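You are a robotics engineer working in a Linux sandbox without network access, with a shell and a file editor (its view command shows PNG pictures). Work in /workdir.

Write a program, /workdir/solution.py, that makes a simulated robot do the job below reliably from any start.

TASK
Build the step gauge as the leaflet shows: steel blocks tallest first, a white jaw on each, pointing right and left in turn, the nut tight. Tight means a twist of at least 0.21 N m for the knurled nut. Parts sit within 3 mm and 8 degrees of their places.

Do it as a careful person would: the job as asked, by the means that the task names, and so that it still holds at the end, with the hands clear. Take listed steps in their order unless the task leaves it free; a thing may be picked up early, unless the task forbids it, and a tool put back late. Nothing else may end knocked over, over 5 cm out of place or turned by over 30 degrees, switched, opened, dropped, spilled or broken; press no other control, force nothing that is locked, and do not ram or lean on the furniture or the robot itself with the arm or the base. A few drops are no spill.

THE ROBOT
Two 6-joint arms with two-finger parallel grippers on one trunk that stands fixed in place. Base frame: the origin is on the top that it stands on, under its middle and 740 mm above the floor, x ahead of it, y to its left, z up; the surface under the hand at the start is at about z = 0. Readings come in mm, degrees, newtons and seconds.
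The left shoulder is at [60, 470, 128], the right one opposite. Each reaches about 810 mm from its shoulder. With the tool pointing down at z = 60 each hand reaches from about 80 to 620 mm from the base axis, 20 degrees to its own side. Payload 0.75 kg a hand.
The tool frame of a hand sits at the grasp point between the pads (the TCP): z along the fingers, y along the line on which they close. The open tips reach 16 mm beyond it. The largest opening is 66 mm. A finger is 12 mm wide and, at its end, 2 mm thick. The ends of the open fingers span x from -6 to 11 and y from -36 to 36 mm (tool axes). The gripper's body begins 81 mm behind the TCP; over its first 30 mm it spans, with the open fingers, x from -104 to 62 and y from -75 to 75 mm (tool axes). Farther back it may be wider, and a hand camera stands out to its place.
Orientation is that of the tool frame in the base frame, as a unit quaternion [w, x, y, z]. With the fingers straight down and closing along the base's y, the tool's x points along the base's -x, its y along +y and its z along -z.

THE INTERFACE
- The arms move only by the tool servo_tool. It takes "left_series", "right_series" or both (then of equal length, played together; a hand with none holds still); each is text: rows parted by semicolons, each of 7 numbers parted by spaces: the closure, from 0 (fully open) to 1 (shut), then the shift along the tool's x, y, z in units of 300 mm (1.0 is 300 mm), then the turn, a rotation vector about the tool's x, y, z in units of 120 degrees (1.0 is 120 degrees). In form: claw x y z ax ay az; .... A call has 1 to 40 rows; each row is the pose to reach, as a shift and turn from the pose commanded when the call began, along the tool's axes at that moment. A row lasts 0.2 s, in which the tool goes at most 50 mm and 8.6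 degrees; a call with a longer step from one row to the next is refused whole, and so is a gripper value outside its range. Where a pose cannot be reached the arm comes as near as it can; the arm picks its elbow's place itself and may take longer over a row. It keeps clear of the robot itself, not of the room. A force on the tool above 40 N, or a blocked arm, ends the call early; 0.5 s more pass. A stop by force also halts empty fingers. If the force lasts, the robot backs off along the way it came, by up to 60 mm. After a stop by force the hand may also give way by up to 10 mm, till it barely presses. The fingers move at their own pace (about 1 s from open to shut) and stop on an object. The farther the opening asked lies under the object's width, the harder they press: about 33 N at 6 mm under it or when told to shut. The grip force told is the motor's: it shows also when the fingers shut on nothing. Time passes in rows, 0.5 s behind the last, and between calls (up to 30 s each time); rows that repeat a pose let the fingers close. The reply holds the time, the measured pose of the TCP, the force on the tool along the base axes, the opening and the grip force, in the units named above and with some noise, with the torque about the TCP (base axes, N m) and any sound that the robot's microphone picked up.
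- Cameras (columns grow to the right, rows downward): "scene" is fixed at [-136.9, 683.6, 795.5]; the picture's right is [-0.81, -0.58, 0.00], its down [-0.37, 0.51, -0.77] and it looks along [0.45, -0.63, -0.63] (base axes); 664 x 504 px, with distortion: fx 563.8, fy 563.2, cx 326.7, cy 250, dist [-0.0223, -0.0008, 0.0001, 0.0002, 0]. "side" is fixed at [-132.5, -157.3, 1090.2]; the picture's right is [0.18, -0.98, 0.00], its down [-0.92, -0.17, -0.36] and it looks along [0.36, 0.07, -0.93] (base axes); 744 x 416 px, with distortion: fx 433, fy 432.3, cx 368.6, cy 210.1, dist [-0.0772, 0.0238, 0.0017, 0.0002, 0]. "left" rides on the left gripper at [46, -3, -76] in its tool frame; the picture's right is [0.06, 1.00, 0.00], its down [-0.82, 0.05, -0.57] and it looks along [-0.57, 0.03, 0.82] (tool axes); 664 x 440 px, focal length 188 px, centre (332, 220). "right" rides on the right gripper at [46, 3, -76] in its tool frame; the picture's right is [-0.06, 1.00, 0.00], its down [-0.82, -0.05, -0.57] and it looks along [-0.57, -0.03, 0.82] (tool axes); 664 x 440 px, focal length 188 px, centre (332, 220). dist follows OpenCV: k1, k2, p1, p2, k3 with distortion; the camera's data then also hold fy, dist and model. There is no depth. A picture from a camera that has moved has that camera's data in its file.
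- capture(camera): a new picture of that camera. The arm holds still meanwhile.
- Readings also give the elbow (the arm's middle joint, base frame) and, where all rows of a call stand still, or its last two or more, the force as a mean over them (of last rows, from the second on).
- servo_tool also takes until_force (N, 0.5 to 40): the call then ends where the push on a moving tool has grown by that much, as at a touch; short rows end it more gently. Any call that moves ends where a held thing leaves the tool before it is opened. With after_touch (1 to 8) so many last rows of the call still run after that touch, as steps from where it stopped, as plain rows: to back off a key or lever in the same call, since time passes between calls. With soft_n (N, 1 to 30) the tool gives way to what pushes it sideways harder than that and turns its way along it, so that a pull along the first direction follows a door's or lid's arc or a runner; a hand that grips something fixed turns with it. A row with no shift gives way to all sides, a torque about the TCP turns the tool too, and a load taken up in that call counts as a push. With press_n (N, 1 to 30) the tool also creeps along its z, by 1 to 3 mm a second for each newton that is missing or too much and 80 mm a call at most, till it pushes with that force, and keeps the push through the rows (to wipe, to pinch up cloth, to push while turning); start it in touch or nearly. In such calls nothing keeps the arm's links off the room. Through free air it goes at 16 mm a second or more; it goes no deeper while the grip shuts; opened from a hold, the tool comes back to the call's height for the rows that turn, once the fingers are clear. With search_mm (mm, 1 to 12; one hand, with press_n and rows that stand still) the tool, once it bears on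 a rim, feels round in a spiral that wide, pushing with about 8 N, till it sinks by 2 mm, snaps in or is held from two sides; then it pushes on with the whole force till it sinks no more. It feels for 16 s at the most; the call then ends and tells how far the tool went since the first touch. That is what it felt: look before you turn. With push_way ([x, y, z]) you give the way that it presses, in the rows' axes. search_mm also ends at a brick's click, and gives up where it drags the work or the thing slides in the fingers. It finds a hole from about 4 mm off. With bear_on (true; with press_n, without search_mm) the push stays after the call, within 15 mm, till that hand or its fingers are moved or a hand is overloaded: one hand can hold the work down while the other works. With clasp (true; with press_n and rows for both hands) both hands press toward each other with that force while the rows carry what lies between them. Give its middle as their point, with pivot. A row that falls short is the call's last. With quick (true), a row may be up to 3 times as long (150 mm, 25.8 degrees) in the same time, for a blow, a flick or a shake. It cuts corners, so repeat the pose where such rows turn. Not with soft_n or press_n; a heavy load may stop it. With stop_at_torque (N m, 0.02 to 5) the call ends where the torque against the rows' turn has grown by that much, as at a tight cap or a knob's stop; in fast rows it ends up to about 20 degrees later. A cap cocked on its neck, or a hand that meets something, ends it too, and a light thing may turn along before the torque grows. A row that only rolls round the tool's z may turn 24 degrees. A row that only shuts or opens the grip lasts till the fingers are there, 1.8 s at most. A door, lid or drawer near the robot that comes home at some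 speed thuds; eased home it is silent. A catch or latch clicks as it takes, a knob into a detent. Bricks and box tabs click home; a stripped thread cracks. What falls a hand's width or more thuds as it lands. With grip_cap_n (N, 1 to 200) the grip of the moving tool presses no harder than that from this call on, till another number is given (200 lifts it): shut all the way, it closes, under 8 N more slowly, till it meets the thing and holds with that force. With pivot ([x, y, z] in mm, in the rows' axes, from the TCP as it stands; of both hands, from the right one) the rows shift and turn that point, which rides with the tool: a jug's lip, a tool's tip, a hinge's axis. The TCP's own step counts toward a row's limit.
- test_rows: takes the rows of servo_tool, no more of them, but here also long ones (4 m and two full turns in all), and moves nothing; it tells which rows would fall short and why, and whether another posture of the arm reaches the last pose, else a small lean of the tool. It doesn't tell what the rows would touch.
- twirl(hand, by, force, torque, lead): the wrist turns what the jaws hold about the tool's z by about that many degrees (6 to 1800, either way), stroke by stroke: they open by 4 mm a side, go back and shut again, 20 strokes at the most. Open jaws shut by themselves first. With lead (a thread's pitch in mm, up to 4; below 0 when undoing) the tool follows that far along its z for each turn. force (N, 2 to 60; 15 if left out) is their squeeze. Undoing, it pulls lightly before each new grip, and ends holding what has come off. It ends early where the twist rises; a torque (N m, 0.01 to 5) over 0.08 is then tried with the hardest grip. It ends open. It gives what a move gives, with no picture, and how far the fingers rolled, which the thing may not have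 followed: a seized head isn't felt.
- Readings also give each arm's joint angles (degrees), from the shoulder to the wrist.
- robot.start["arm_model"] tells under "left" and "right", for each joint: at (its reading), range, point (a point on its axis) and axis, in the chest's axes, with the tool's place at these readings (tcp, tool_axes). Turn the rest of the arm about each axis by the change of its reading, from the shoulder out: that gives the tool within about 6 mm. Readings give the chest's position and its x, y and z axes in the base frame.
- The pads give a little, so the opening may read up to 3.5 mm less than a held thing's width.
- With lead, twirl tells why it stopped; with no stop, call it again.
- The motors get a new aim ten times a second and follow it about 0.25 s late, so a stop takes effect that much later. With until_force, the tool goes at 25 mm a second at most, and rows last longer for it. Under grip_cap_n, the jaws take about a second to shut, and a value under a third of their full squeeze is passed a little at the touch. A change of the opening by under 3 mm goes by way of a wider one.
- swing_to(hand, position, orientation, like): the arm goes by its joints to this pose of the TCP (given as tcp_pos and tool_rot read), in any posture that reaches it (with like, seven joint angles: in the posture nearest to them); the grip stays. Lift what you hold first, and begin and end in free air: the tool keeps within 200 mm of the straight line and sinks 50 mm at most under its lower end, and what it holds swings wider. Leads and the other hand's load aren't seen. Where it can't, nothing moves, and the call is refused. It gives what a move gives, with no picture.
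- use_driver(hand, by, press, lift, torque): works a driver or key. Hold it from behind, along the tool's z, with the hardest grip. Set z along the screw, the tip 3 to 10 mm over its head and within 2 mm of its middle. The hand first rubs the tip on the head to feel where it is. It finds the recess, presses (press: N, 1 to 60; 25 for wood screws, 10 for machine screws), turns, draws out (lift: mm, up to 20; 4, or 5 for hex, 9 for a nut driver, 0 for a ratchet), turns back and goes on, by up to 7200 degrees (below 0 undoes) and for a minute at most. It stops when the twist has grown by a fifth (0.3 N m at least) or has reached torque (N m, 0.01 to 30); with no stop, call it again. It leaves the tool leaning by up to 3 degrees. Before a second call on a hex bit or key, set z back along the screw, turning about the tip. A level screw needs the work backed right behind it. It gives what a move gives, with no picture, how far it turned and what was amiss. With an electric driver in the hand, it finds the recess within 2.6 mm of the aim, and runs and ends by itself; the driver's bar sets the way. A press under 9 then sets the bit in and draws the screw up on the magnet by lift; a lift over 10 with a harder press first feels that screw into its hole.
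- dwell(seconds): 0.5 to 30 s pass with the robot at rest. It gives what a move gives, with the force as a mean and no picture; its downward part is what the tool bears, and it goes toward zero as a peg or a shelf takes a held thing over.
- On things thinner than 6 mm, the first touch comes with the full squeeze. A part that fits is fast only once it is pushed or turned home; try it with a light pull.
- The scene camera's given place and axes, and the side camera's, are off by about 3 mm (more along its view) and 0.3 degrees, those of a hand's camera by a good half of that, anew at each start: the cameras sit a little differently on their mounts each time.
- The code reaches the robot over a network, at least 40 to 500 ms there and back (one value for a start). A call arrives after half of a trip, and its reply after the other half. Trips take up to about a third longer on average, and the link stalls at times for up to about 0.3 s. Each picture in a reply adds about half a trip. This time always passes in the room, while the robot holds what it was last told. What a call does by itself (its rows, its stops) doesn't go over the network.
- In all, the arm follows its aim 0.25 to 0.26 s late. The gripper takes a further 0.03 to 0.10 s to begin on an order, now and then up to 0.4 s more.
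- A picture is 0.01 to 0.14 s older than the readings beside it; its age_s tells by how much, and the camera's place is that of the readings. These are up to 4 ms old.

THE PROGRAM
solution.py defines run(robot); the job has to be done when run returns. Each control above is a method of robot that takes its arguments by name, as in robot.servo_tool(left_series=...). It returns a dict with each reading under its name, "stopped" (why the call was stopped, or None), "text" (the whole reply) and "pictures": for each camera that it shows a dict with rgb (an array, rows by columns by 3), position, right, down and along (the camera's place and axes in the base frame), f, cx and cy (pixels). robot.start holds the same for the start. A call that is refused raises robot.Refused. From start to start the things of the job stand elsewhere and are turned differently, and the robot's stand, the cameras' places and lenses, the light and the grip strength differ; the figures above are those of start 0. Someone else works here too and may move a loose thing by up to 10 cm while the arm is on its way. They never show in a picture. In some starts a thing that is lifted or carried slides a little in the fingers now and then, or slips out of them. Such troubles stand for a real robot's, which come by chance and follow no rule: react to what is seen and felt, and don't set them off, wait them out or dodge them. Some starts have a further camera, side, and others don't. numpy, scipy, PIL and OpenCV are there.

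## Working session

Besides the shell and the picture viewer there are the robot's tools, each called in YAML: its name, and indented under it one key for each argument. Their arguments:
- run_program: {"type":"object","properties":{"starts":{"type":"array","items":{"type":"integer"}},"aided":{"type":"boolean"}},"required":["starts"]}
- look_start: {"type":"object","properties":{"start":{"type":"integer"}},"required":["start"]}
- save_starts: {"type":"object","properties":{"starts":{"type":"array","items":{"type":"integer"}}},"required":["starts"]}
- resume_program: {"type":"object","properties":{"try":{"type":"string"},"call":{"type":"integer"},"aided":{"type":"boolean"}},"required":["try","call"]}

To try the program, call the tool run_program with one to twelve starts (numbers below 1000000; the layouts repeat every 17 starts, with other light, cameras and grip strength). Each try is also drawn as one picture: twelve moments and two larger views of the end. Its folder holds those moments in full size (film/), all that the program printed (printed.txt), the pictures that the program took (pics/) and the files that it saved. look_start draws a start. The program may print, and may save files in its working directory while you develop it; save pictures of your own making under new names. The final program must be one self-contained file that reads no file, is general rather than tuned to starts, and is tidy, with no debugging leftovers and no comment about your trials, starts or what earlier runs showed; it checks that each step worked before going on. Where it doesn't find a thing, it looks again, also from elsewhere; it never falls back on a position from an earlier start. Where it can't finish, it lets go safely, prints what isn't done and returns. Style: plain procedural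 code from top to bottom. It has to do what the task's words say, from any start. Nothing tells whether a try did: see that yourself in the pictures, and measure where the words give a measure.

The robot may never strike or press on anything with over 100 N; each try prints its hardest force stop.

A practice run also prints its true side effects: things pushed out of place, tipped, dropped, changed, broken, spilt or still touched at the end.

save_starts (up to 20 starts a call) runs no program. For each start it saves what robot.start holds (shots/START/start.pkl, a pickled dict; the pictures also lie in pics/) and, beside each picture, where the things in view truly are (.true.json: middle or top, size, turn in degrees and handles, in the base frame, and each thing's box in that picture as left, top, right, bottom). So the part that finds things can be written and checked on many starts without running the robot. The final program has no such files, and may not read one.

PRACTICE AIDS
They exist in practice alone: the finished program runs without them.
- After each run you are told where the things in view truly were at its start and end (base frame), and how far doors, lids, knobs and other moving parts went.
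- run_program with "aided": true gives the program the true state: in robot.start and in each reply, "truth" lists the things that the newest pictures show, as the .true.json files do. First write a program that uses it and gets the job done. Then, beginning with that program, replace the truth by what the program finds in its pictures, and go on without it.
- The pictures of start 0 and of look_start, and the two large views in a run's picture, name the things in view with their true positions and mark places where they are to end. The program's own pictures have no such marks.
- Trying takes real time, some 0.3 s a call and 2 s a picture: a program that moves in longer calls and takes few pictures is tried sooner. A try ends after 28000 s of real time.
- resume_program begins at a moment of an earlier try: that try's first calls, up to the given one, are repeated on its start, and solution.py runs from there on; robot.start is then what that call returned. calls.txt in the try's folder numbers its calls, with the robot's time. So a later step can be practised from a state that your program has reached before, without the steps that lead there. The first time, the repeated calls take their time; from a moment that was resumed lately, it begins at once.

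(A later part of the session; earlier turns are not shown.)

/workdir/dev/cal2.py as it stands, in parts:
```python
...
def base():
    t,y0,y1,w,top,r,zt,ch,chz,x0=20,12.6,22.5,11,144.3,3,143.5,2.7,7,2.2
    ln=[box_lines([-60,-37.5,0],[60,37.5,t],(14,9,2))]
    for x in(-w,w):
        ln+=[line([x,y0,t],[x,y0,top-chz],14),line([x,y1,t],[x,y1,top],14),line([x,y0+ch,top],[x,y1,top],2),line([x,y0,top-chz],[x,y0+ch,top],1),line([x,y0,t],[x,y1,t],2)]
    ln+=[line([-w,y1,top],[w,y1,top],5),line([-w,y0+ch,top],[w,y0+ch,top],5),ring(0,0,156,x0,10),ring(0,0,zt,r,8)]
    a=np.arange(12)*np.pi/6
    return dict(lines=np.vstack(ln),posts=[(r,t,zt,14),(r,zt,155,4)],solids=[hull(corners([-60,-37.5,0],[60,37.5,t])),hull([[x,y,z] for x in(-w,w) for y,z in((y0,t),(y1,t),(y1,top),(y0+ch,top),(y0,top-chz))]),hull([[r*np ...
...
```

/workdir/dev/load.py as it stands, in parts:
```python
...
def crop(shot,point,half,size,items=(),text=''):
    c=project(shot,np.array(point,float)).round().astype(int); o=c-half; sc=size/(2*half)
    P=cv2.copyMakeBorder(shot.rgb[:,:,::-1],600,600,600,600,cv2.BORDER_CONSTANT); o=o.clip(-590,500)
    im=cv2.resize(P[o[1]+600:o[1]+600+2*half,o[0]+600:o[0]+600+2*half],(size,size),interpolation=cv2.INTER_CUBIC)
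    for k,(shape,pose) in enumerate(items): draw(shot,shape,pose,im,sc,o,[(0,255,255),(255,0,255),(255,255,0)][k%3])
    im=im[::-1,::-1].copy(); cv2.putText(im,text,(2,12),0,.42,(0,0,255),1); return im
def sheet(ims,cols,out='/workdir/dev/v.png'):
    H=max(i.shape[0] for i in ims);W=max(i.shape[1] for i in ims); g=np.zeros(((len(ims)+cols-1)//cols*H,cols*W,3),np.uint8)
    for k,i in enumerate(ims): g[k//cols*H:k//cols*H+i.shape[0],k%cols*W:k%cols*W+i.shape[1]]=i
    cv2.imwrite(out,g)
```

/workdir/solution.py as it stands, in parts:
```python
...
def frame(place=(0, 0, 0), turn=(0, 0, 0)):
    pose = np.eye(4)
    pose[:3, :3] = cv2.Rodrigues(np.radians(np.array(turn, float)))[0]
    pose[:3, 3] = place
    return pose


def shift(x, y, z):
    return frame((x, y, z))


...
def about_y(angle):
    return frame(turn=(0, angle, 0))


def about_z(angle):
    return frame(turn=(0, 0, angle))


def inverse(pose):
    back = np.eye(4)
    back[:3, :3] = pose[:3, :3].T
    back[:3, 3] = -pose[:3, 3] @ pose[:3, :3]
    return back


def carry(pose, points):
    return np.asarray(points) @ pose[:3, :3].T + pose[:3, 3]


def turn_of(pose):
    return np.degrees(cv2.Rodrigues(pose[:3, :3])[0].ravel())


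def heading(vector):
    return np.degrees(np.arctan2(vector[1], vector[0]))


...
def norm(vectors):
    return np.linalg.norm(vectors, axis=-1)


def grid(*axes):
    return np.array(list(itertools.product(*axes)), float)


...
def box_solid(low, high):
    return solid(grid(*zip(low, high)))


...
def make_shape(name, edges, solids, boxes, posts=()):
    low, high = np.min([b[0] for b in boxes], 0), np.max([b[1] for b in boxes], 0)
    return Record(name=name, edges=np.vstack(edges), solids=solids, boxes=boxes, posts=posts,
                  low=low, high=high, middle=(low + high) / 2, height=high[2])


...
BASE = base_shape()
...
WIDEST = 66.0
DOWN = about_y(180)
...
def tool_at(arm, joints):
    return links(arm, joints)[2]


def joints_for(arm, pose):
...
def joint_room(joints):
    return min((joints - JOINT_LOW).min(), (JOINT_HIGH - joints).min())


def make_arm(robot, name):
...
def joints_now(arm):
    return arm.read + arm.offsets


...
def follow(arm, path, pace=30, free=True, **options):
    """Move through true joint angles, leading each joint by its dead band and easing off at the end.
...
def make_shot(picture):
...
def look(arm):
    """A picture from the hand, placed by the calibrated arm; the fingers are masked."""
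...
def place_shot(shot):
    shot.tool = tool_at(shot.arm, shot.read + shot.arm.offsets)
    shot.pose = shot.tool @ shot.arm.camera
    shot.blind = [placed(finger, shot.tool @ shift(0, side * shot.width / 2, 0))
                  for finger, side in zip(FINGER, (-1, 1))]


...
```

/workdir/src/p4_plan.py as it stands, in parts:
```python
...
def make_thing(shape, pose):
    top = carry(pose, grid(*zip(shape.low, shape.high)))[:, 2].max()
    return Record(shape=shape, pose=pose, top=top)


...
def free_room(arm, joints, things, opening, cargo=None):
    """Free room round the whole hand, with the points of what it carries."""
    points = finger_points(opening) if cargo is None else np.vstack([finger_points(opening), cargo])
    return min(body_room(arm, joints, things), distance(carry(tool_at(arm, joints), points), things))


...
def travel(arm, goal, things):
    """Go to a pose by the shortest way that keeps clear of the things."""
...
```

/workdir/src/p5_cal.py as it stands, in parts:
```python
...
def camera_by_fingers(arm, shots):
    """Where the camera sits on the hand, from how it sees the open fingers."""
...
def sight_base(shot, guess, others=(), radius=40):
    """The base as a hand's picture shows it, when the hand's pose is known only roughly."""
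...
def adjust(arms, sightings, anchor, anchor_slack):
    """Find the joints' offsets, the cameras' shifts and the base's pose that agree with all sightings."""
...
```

View /workdir/start0/pics/000_scene.png

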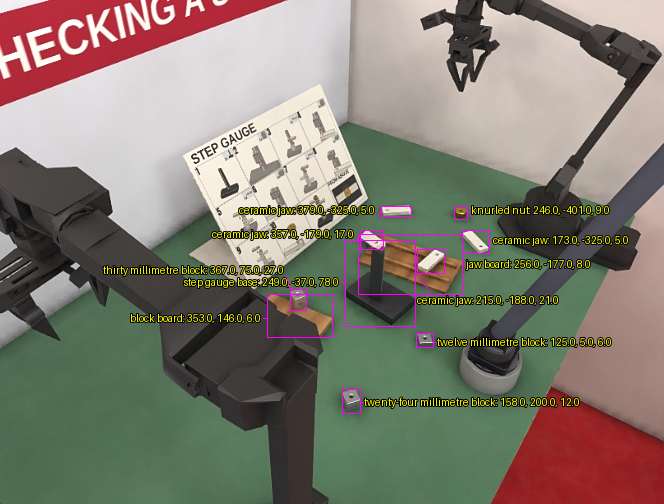

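View /workdir/dev/sheet_side0.png

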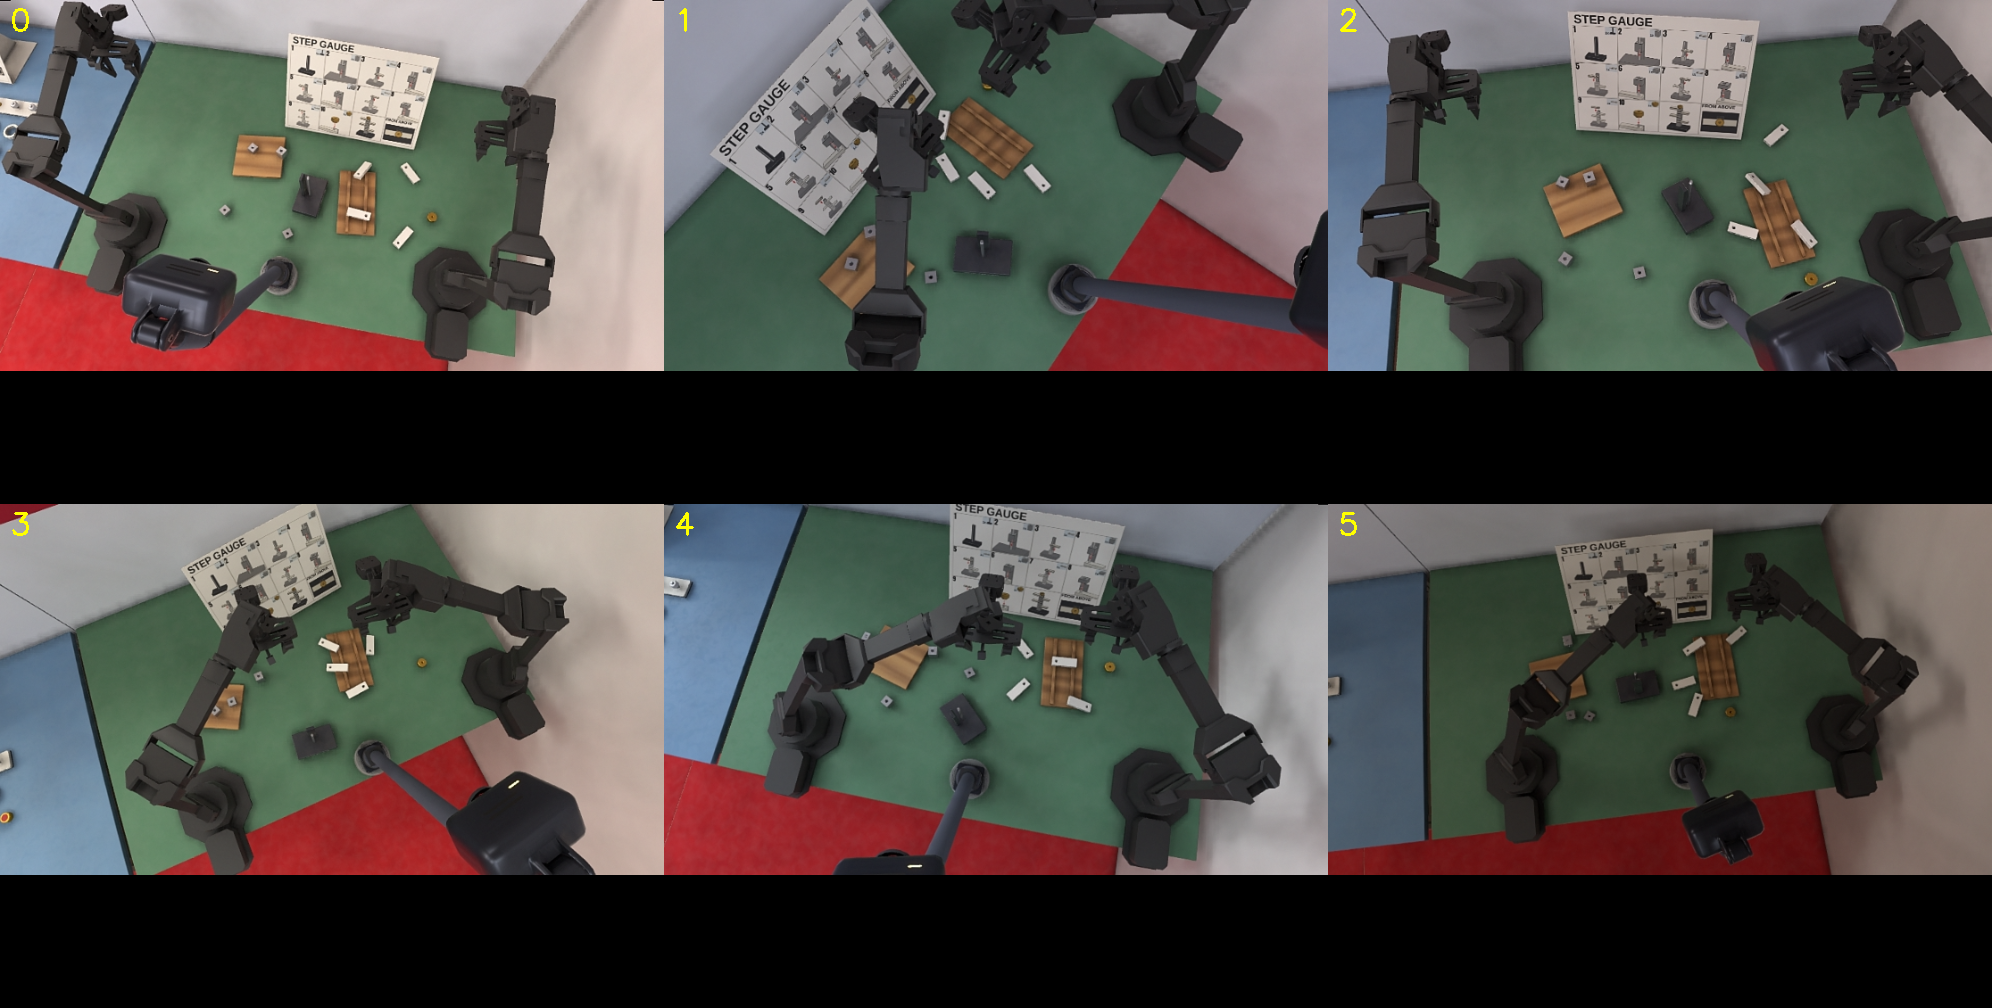

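```bash
cd /workdir && cat > dev/layouts.py <<'E'
import json,glob,pickle
def layout(n):
    T={}
    for f in glob.glob(f'/workdir/shots/{n}/pics/*.true.json'):
        for t in json.load(open(f))['things']:
            T[(t['name'],tuple(t['centre']))]=t
    return [T[k] for k in sorted(T)]
if __name__=='__main__':
    sh={'step gauge base':'B','thirty millimetre block':'30','twenty-four millimetre block':'24','eighteen millimetre block':'18','twelve millimetre block':'12','ceramic jaw':'j','knurled nut':'N','jaw board':'JB','block board':'BB'}
    for n in range(17):
        st=pickle.load(open(f'/workdir/shots/{n}/start.pkl','rb'))
        print(n,'side' in st['pictures'],' '.join('%s(%d,%d,%d|%d%s)'%(sh.get(t['name'],t['name'][:4]),*t['centre'],t['yaw'],'' if not t['tilt'] else ',t%d'%t['tilt']) for t in layout(n)))
E
python3 dev/layouts.py
```

```text
0 True BB(353,146,6|-83) j(173,-325,5|-32) j(215,-188,21|85) j(357,-179,17|-26,t29) j(379,-325,5|-138) 18(368,168,21|152) JB(256,-177,8|-84) N(246,-401,9|-143) B(249,-37,78|-7) 30(367,75,27|154) 12(125,5,6|-142) 24(158,200,12|-124)
1 True BB(367,226,6|-93) j(200,-163,5|-15) j(291,-75,5|-12) j(379,-64,5|158) j(451,-138,16|116,t18) 18(401,231,21|116) JB(356,-177,8|-94) N(433,-291,9|-15) B(192,52,78|-148) step(605,17,133|-87) 30(410,155,27|-130) 12(253,152,6|43) 24(252,280,12|-98)
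2 True BB(284,263,6|-72) j(131,-238,17|30,t18) j(159,-101,9|-117,t7) j(268,-158,18|-155,t33) j(400,-237,5|125) 18(328,306,21|59) JB(170,-189,8|-83) N(26,-229,9|-179) B(236,18,78|22) 30(327,240,27|-78) 12(92,148,6|-174) 24(141,309,12|-129)
3 True BB(334,364,6|-117) j(205,-49,15|93,t19) j(295,-23,16|-120,t18) j(325,-152,9|-27,t7) j(376,-30,14|-144,t16) 18(322,316,21|-2) JB(309,-72,8|-101) N(203,-276,9|-39) B(112,134,78|-97) step(621,65,133|-80) 30(365,212,15|91) 12(421,234,6|120) 24(315,371,24|-66)
4 True BB(291,275,6|-106) j(248,-251,15|83,t17) j(261,-82,5|144) j(357,-193,21|-85) j(384,-74,5|47) 18(330,368,12|167,t90) JB(332,-195,8|-85) N(370,-322,9|89) B(151,50,78|45) step(577,-48,133|-90) 30(321,170,15|-81) 12(282,59,6|127) 24(159,262,12|152)
5 True BB(322,345,6|-83) j(189,-52,9|154,t10) j(260,-28,5|-80) j(366,-74,14|-66,t15) j(388,-208,10|125,t8) 18(302,389,21|-97) JB(300,-130,8|-90) N(153,-149,9|129) B(265,110,78|96) step(551,69,133|-90) 30(434,304,12|-174,t90) 12(195,260,6|144) 24(203,313,12|8)
6 True BB(223,184,6|-58) j(271,-231,17|161,t10) j(349,-149,5|155) j(409,-264,20|-50,t18) j(444,-141,5|174) 18(410,318,9|114) JB(350,-230,8|-90) N(113,-157,9|-87) B(211,-17,78|-59) step(611,12,133|-96) 30(315,135,15|133) 12(213,202,18|155) 24(151,203,24|-131)
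7 True BB(288,330,6|-92) j(176,-110,14|-170,t15) j(261,-36,5|-122) j(357,-34,5|21) j(395,-131,13|-11) 18(304,434,9|1) JB(300,-130,8|-90) N(349,-232,9|-145) B(274,139,78|77) step(550,153,133|-85) 30(347,286,27|127) 12(65,240,6|-65) 24(183,378,12|82)
8 True BB(195,352,6|-90) j(140,-237,15|58,t24) j(263,-250,5|55) j(294,-41,5|12) j(375,-51,5|87) 18(289,350,12|166,t90) JB(229,-172,8|-62) N(223,-287,9|-139) B(149,83,78|-60) step(543,130,133|-94) 30(333,261,15|-121) 12(280,190,6|55) 24(205,415,24|85)
9 True BB(268,365,6|-77) j(96,-70,15|1,t21) j(241,-74,21|153) j(268,-219,5|151) j(370,-46,5|175) 18(314,433,21|84) JB(202,-75,8|-87) N(188,-175,9|67) B(314,107,78|-158) step(561,190,133|-81) 30(327,219,15|-8) 12(243,295,18|-76) 24(203,406,24|6)
10 True BB(243,165,6|-77) j(194,-156,17|-65,t18) j(291,-315,5|-22) j(309,-204,21|-93) j(387,-269,13|124,t14) 18(437,272,9|-83) JB(284,-203,8|-93) N(284,-402,9|166) B(236,-27,78|71) 30(433,166,15|-156) 12(395,76,6|-126) 24(250,204,24|-162)
11 True BB(381,349,6|-78) j(212,-155,5|-42) j(313,-234,13|-122,t14) j(424,-214,15|162,t18) j(448,-82,5|-27) 18(466,351,15|92,t37) JB(359,-170,8|-85) N(341,-319,9|150) B(217,40,78|54) step(627,39,133|-90) 30(485,253,12|-140,t90) 12(301,205,6|75) 24(245,310,12|24)
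12 True BB(249,193,6|-83) j(102,-146,5|130) j(195,-234,20|103,t11) j(298,-227,21|-94) j(341,-109,5|-129) 18(321,288,9|-86) JB(273,-225,8|-94) N(112,-331,9|98) B(186,-9,78|95) step(506,-101,133|-92) 30(263,239,27|-3) 12(249,156,18|35) 24(161,331,12|100)
13 True BB(336,344,6|-108) j(154,-37,19|-12,t16) j(228,-30,20|93,t12) j(240,-248,5|-95) j(311,-104,9|53,t21) 18(326,246,12|-7,t90) JB(199,-48,8|-86) N(363,-225,9|114) B(330,92,78|11) step(555,49,133|-93) 30(353,221,15|37) 12(125,98,6|-152) 24(292,385,24|5)
14 True BB(384,296,6|-79) j(224,-87,5|-41) j(325,-180,21|-90) j(380,-84,5|99) j(444,-146,19|171,t38) 18(409,299,21|166) JB(350,-180,8|-90) N(261,-283,9|165) B(254,108,78|90) step(647,45,133|-79) 30(408,170,15|-127) 12(332,93,6|51) 24(330,303,24|86)
15 True BB(255,205,6|-93) j(227,-284,9|52,t7) j(296,-153,5|180) j(382,-263,21|-74) j(424,-220,21|-82) 18(401,350,9|-44) JB(358,-270,8|-74) N(251,-403,9|-102) B(338,-53,78|39) 30(283,182,27|-159) 12(228,244,18|-161) 24(350,320,12|-148)
16 True BB(206,231,6|-70) j(48,-189,5|114) j(152,-260,5|177) j(178,-99,10|75,t8) j(250,-74,5|162) 18(213,304,21|110) N(197,-314,9|-127) B(132,44,78|-101) 30(249,210,27|-76) 12(-30,158,6|-15) 24(74,318,12|-114)
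```

```bash
cd /workdir && python3 - <<'E'
import re
s=open('src/p5_cal.py').read()
s+='''

def calibrate(cell, anchor_slack):
    """Each hand looks at the base from several sides; the arms' errors follow from that."""
    anchor, views = cell.base.pose, []
    for arm in cell.arms:
        goals = viewpoints(cell, arm, carry(anchor, (0, 5, 55)), 250, (20, 32, 45), margin=45)
        shots = []
        for goal in spread_out(arm, goals, 5):
            go(cell, arm, goal)
            shots.append(look(arm))
        arm.mount = arm.camera = camera_by_fingers(arm, shots[:3])
        for shot in shots:
            place_shot(shot)
            pose, score = sight_base(shot, anchor)
            views.append(Record(shot=shot, seen=inverse(shot.pose) @ pose, score=score))
    for _ in range(2):
        pose, misses = adjust(cell.arms, [(v.shot, v.seen) for v in views if v.score > 0.5], anchor, anchor_slack)
        for view in views:
            again, score = sight_base(view.shot, pose, radius=10)
            if score > view.score - 0.03:
                view.seen, view.score = inverse(view.shot.pose) @ again, score
    views = [view for view in views if view.score > 0.5]
    pose, misses = adjust(cell.arms, [(view.shot, view.seen) for view in views], anchor, anchor_slack)
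    cell.base = make_thing(BASE, pose)
    return views, misses
'''
open('src/p5_cal.py','w').write(s)
s=open('src/p4_plan.py').read()
s+='''

def fixture(name, pose, *boxes):
    return make_thing(make_shape(name, [np.zeros((0, 6))], [box_solid(*box) for box in boxes], boxes), pose)


def obstacles(cell, but=None):
    return cell.fixtures + [cell.base] + [part for part in cell.parts if part is not but]


def park(cell, arm):
    if np.abs(joints_now(arm) - arm.home).max() > 6:
        travel(arm, tool_at(arm, arm.home), obstacles(cell))


def go(cell, arm, goal):
    """Travel to a pose, with the other arm out of the way."""
    for other in cell.arms:
        if other is not arm:
            park(cell, other)
    travel(arm, goal, obstacles(cell))


def viewpoints(cell, arm, target, span, leans, margin):
    """Tool poses, in reach and clear of things, from which the target lies straight ahead of the camera."""
    side, things, poses = heading(arm.shoulder - target), obstacles(cell), []
    for way, lean, roll in grid((0, -45, 45, -90, 90), leans, (0, -50, 50, -100, 100)):
        pose = (frame(target, (0, 0, side + way)) @ about_y(lean) @ about_z(180 + roll - way) @ DOWN
                @ shift(-46, 0, 76 - span))
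        joints = joints_for(arm, pose)
        if joint_room(joints) > 8 and free_room(arm, joints, things, WIDEST) > margin:
            poses.append(pose)
    return poses


def spread_out(arm, poses, count):
    """A few of the poses, as different as can be, in the order of the wrist's roll."""
    joints = np.array([joints_for(arm, pose) for pose in poses]).reshape(-1, 6) * (2, 1, 1, 1.5, 1.5, 0.5)
    chosen = [0][:len(poses)]
    while len(chosen) < min(count, len(poses)):
        chosen.append(norm(joints[:, None] - joints[chosen]).min(1).argmax())
    return [poses[k] for k in sorted(chosen, key=lambda k: joints[k, 5])]
'''
open('src/p4_plan.py','w').write(s)
E
cat > dev/common.py <<'E'

# ---- dev helpers
import pickle, time, os
np.set_printoptions(precision=2,suppress=True,linewidth=170)
def bare_arm(a): return Record(**{k:v for k,v in vars(a).items() if k not in('robot','reply')})
def bare(s):
    d={k:v for k,v in vars(s).items() if k not in('tone','edge_maps','arm','classes')}
    d['rgb']=cv2.imencode('.png',s.rgb)[1]
    if hasattr(s,'arm'): d['arm']=bare_arm(s.arm)
    return d
def truth_all(rep):
    return {(t['name'],tuple(t['centre'])):t for t in rep.get('truth',[])}
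def true_of(rep,name):
    return [t for t in rep['truth'] if t['name']==name]
def dev_cell(robot):
    arms=[make_arm(robot,n) for n in('left','right')]
    for a in arms: a.home=joints_for(a,shift(290,a.shoulder[1],290)@DOWN)
    fixtures=[fixture('mast',np.eye(4),((-85,-55,0),(30,55,130)),((-130,-40,130),(5,40,700)))]
    fixtures+=[fixture('pedestal',frame(a.shoulder*(1,1,0)),((-70,-70,0),(70,70,175)),((-95,-95,0),(95,95,20))) for a in arms]
    return Record(robot=robot,arms=arms,fixtures=fixtures,parts=[],base=None)
E
cat > dev/t_cal.py <<'E'
def run(robot):
    print(os.path.exists('/workdir/src'))
    cell=dev_cell(robot); t0=time.process_time()
    T=truth_all(robot.start)
    for a in cell.arms:
        follow(a,[joints_for(a,shift(0,0,max(0,290-a.read_pose[2,3]))@a.read_pose)]); follow(a,[a.home])
    fixed={}
    for c in('scene','side'):
        if c in robot.start['pictures']:
            r=robot.capture(camera=c); fixed[c]=bare(make_shot(r['pictures'][c])); T.update(truth_all(r))
    b=[t for t in T.values() if t['name']=='step gauge base'][0]
    B=shift(*b['centre'][:2],0)@about_z(b['yaw']); cell.base=make_thing(BASE,B)
    lf=[t for t in T.values() if 'leaflet' in t['name']]
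    P=shift(*lf[0]['centre'][:2],0)@about_z(lf[0]['yaw']) if lf else shift(520,0,0)@about_z(-90)
    cell.fixtures.append(fixture('leaflet',P,((-210,-97,0),(210,97,90)),((-210,-65,0),(210,97,180)),((-210,-33,0),(210,97,265))))
    views,misses=calibrate(cell,(2,2,1))
    print('scores',np.array([v.score for v in views]),'misses',misses,'base',(cell.base.pose-B)[:2,3],turn_of(cell.base.pose@inverse(B))[2])
    for a in cell.arms: print(a.offsets,a.camera[:3,3]-a.mount[:3,3],a.friction)
    print('cpu',time.process_time()-t0)
    out=dict(fixed=fixed,cal=[bare(v.shot) for v in views],base=cell.base.pose,survey=[],close=[])
    for a,s in zip(cell.arms[::-1],(-1,1)):
        for x,y in((60,200),(200,260),(340,260),(340,60),(180,60)):
            g=viewpoints(cell,a,np.array([x,s*y,0.]),300,(0,15,30),25)
            if g: go(cell,a,g[0]); out['survey'].append(bare(look(a)))
        for t in list(T.values()):
            if t['size'][0]<100 and t['size'][1]<100 and (t['name'].endswith('block'))==(s>0):
                g=viewpoints(cell,a,np.array(t['centre']),150,(25,38),15)
                shots=[]
                for p in spread_out(a,g,2):
                    go(cell,a,p); shots.append(bare(look(a))); r=robot.dwell(seconds=0.5)
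                    shots[-1]['truth']=r.get('truth')
                out['close'].append((t,shots))
        park(cell,a)
    out['arms']=[bare_arm(a) for a in cell.arms]; out['truth']=list(T.values())
    pickle.dump(out,open('data.pkl','wb'))
    print('cpu',time.process_time()-t0)
E
cat > dev/mk.sh <<'E'
#!/bin/bash
cd /workdir; cat src/p*.py dev/common.py "$@" > solution.py; python3 -m py_compile solution.py && echo ok
E
chmod +x dev/mk.sh; dev/mk.sh dev/t_cal.py; python3 -c "
from dev.layouts import layout
print([t['name'] for t in layout(1)])"
```

```text
ok
['block board', 'ceramic jaw', 'ceramic jaw', 'ceramic jaw', 'ceramic jaw', 'eighteen millimetre block', 'jaw board', 'knurled nut', 'step gauge base', 'step gauge leaflet', 'thirty millimetre block', 'twelve millimetre block', 'twenty-four millimetre block']
```

run_program:
  starts: [0,4]
  aided: true

```text
start 0: the program ran to its end; ended at 343 s after 126 calls; force stops 0; side effects: none; picture: runs/008_start0/film.png
truly, at the start (base frame, mm): step gauge base middle [249.0, -37.0, 78.0], turned -7.0 degrees; thirty millimetre block middle [367.0, 75.0, 27.0], turned 154.0 degrees; ceramic jaw middle [173.0, -325.0, 5.0], turned -32.0 degrees; twenty-four millimetre block middle [158.0, 200.0, 12.0], turned -124.0 degrees; ceramic jaw middle [215.0, -188.0, 21.0], turned 85.0 degrees; eighteen millimetre block middle [368.0, 168.0, 21.0], turned 152.0 degrees; ceramic jaw middle [379.0, -325.0, 5.0], turned -138.0 degrees; twelve millimetre block middle [125.0, 5.0, 6.0], turned -142.0 degrees; ceramic jaw middle [357.0, -179.0, 17.0], turned -26.0 degrees; knurled nut middle [246.0, -401.0, 9.0], turned -143.0 degrees; jaw board middle [256.0, -177.0, 8.0], turned -84.0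 degrees; block board middle [353.0, 146.0, 6.0], turned -83.0 degrees
truly, at the end (base frame, mm): step gauge base middle [249.0, -37.0, 78.0], turned -7.0 degrees; thirty millimetre block middle [367.0, 75.0, 27.0], turned 154.0 degrees; ceramic jaw middle [173.0, -325.0, 5.0], turned -32.0 degrees; twenty-four millimetre block middle [158.0, 200.0, 12.0], turned -124.0 degrees; ceramic jaw middle [215.0, -188.0, 21.0], turned 85.0 degrees; eighteen millimetre block middle [368.0, 168.0, 21.0], turned 152.0 degrees; ceramic jaw middle [379.0, -325.0, 5.0], turned -138.0 degrees; twelve millimetre block middle [125.0, 5.0, 6.0], turned -142.0 degrees; ceramic jaw middle [357.0, -179.0, 17.0], turned -26.0 degrees; knurled nut middle [246.0, -401.0, 9.0], turned -143.0 degrees; jaw board middle [256.0, -177.0, 8.0], turned -84.0 degrees; block board middle [353.0, 146.0, 6.0], turned -83.0 degrees
True
scores [0.83 0.8  0.79 0.77 0.83 0.78 0.76 0.8  0.75 0.77] misses [1.36 0.68 0.71 0.95 2.71 8.22 2.   2.18 1.83 2.22] base [-1.1  -0.91] -0.038437607005836955
[ 1.06 -0.42  0.42 -2.89  0.08  0.4 ] [ 0.06  0.16 -0.26] [0.06 0.63 0.33 0.02 0.05 0.12]
[-1.23 -0.43  0.24  1.21  2.17 -2.46] [ 0.19 -0.28 -0.5 ] [0.15 0.62 0.28 0.08 0.03 0.16]
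cpu 20.668486329
cpu 28.626047479

start 4: the program ran to its end; ended at 343 s after 132 calls; force stops 0; side effects: none; picture: runs/008_start4/film.png
truly, at the start (base frame, mm): step gauge base middle [151.0, 50.0, 78.0], turned 45.0 degrees; thirty millimetre block middle [321.0, 170.0, 15.0], turned -81.0 degrees; ceramic jaw middle [248.0, -251.0, 15.0], turned 83.0 degrees; twenty-four millimetre block middle [159.0, 262.0, 12.0], turned 152.0 degrees; ceramic jaw middle [261.0, -82.0, 5.0], turned 144.0 degrees; eighteen millimetre block middle [330.0, 368.0, 12.0], turned 167.0 degrees; ceramic jaw middle [357.0, -193.0, 21.0], turned -85.0 degrees; twelve millimetre block middle [282.0, 59.0, 6.0], turned 127.0 degrees; ceramic jaw middle [384.0, -74.0, 5.0], turned 47.0 degrees; knurled nut middle [370.0, -322.0, 9.0], turned 89.0 degrees; jaw board middle [332.0, -195.0, 8.0], turned -85.0 degrees; step gauge leaflet middle [577.0, -48.0, 133.0], turned -90.0 degrees; block board middle [291.0, 275.0, 6.0], turned -106.0 degrees
truly, at the end (base frame, mm): step gauge base middle [151.0, 50.0, 78.0], turned 45.0 degrees; thirty millimetre block middle [321.0, 170.0, 15.0], turned -81.0 degrees; ceramic jaw middle [248.0, -251.0, 15.0], turned 83.0 degrees; twenty-four millimetre block middle [159.0, 262.0, 12.0], turned 152.0 degrees; ceramic jaw middle [261.0, -82.0, 5.0], turned 144.0 degrees; eighteen millimetre block middle [330.0, 368.0, 12.0], turned 167.0 degrees; ceramic jaw middle [357.0, -193.0, 21.0], turned -85.0 degrees; twelve millimetre block middle [282.0, 59.0, 6.0], turned 127.0 degrees; ceramic jaw middle [384.0, -74.0, 5.0], turned 47.0 degrees; knurled nut middle [370.0, -322.0, 9.0], turned 89.0 degrees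; block board middle [291.0, 275.0, 6.0], turned -106.0 degrees; jaw board middle [332.0, -195.0, 8.0], turned -85.0 degrees
True
scores [0.81 0.68 0.81 0.74 0.76 0.75 0.68 0.65 0.73 0.69] misses [0.54 0.92 2.12 2.11 3.2  3.13 1.45 3.32 5.78 1.83] base [ 0.34 -2.1 ] -0.46382515896993887
[ 0.4  -0.53  0.22 -2.91 -1.38 -1.43] [-0.21  0.28 -3.27] [0.12 0.62 0.33 0.08 0.03 0.1 ]
[-0.25 -0.41  0.77 -0.69  0.27 -3.45] [-0.29 -0.18 -1.78] [0.09 0.57 0.37 0.05 0.02 0.03]
cpu 20.843768638
cpu 28.705608601
```

```bash
cd /workdir && cat >> dev/load.py <<'E'
def revive(d):
    d=dict(d); rgb=cv2.imdecode(d['rgb'],1)
    s=Record(**d); s.rgb=rgb; s.tone=cv2.GaussianBlur(np.sqrt(rgb.astype(np.float32)+10)/4.5,(0,0),0.6); s.edge_maps=None; s.classes=None
    return s
def data(n,name='data.pkl'):
    f=sorted(glob.glob(f'/workdir/runs/*_start{n}/{name}'))[-1]
    return pickle.load(open(f,'rb'))
E
cat > dev/show1.py <<'E'
exec(open('/workdir/dev/load.py').read())
ims=[]
for n in map(int,sys.argv[1:]):
    D=data(n)
    for t,shots in D['close']:
        for d in shots:
            s=revive(d); ims.append(crop(s,t['centre'],70 if 'jaw' in t['name'] else 45,300,text=t['name'][:14]+' t%d'%t['tilt']))
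sheet(ims,6)
E
python3 dev/show1.py 0 4
```

```text
(no output)
```

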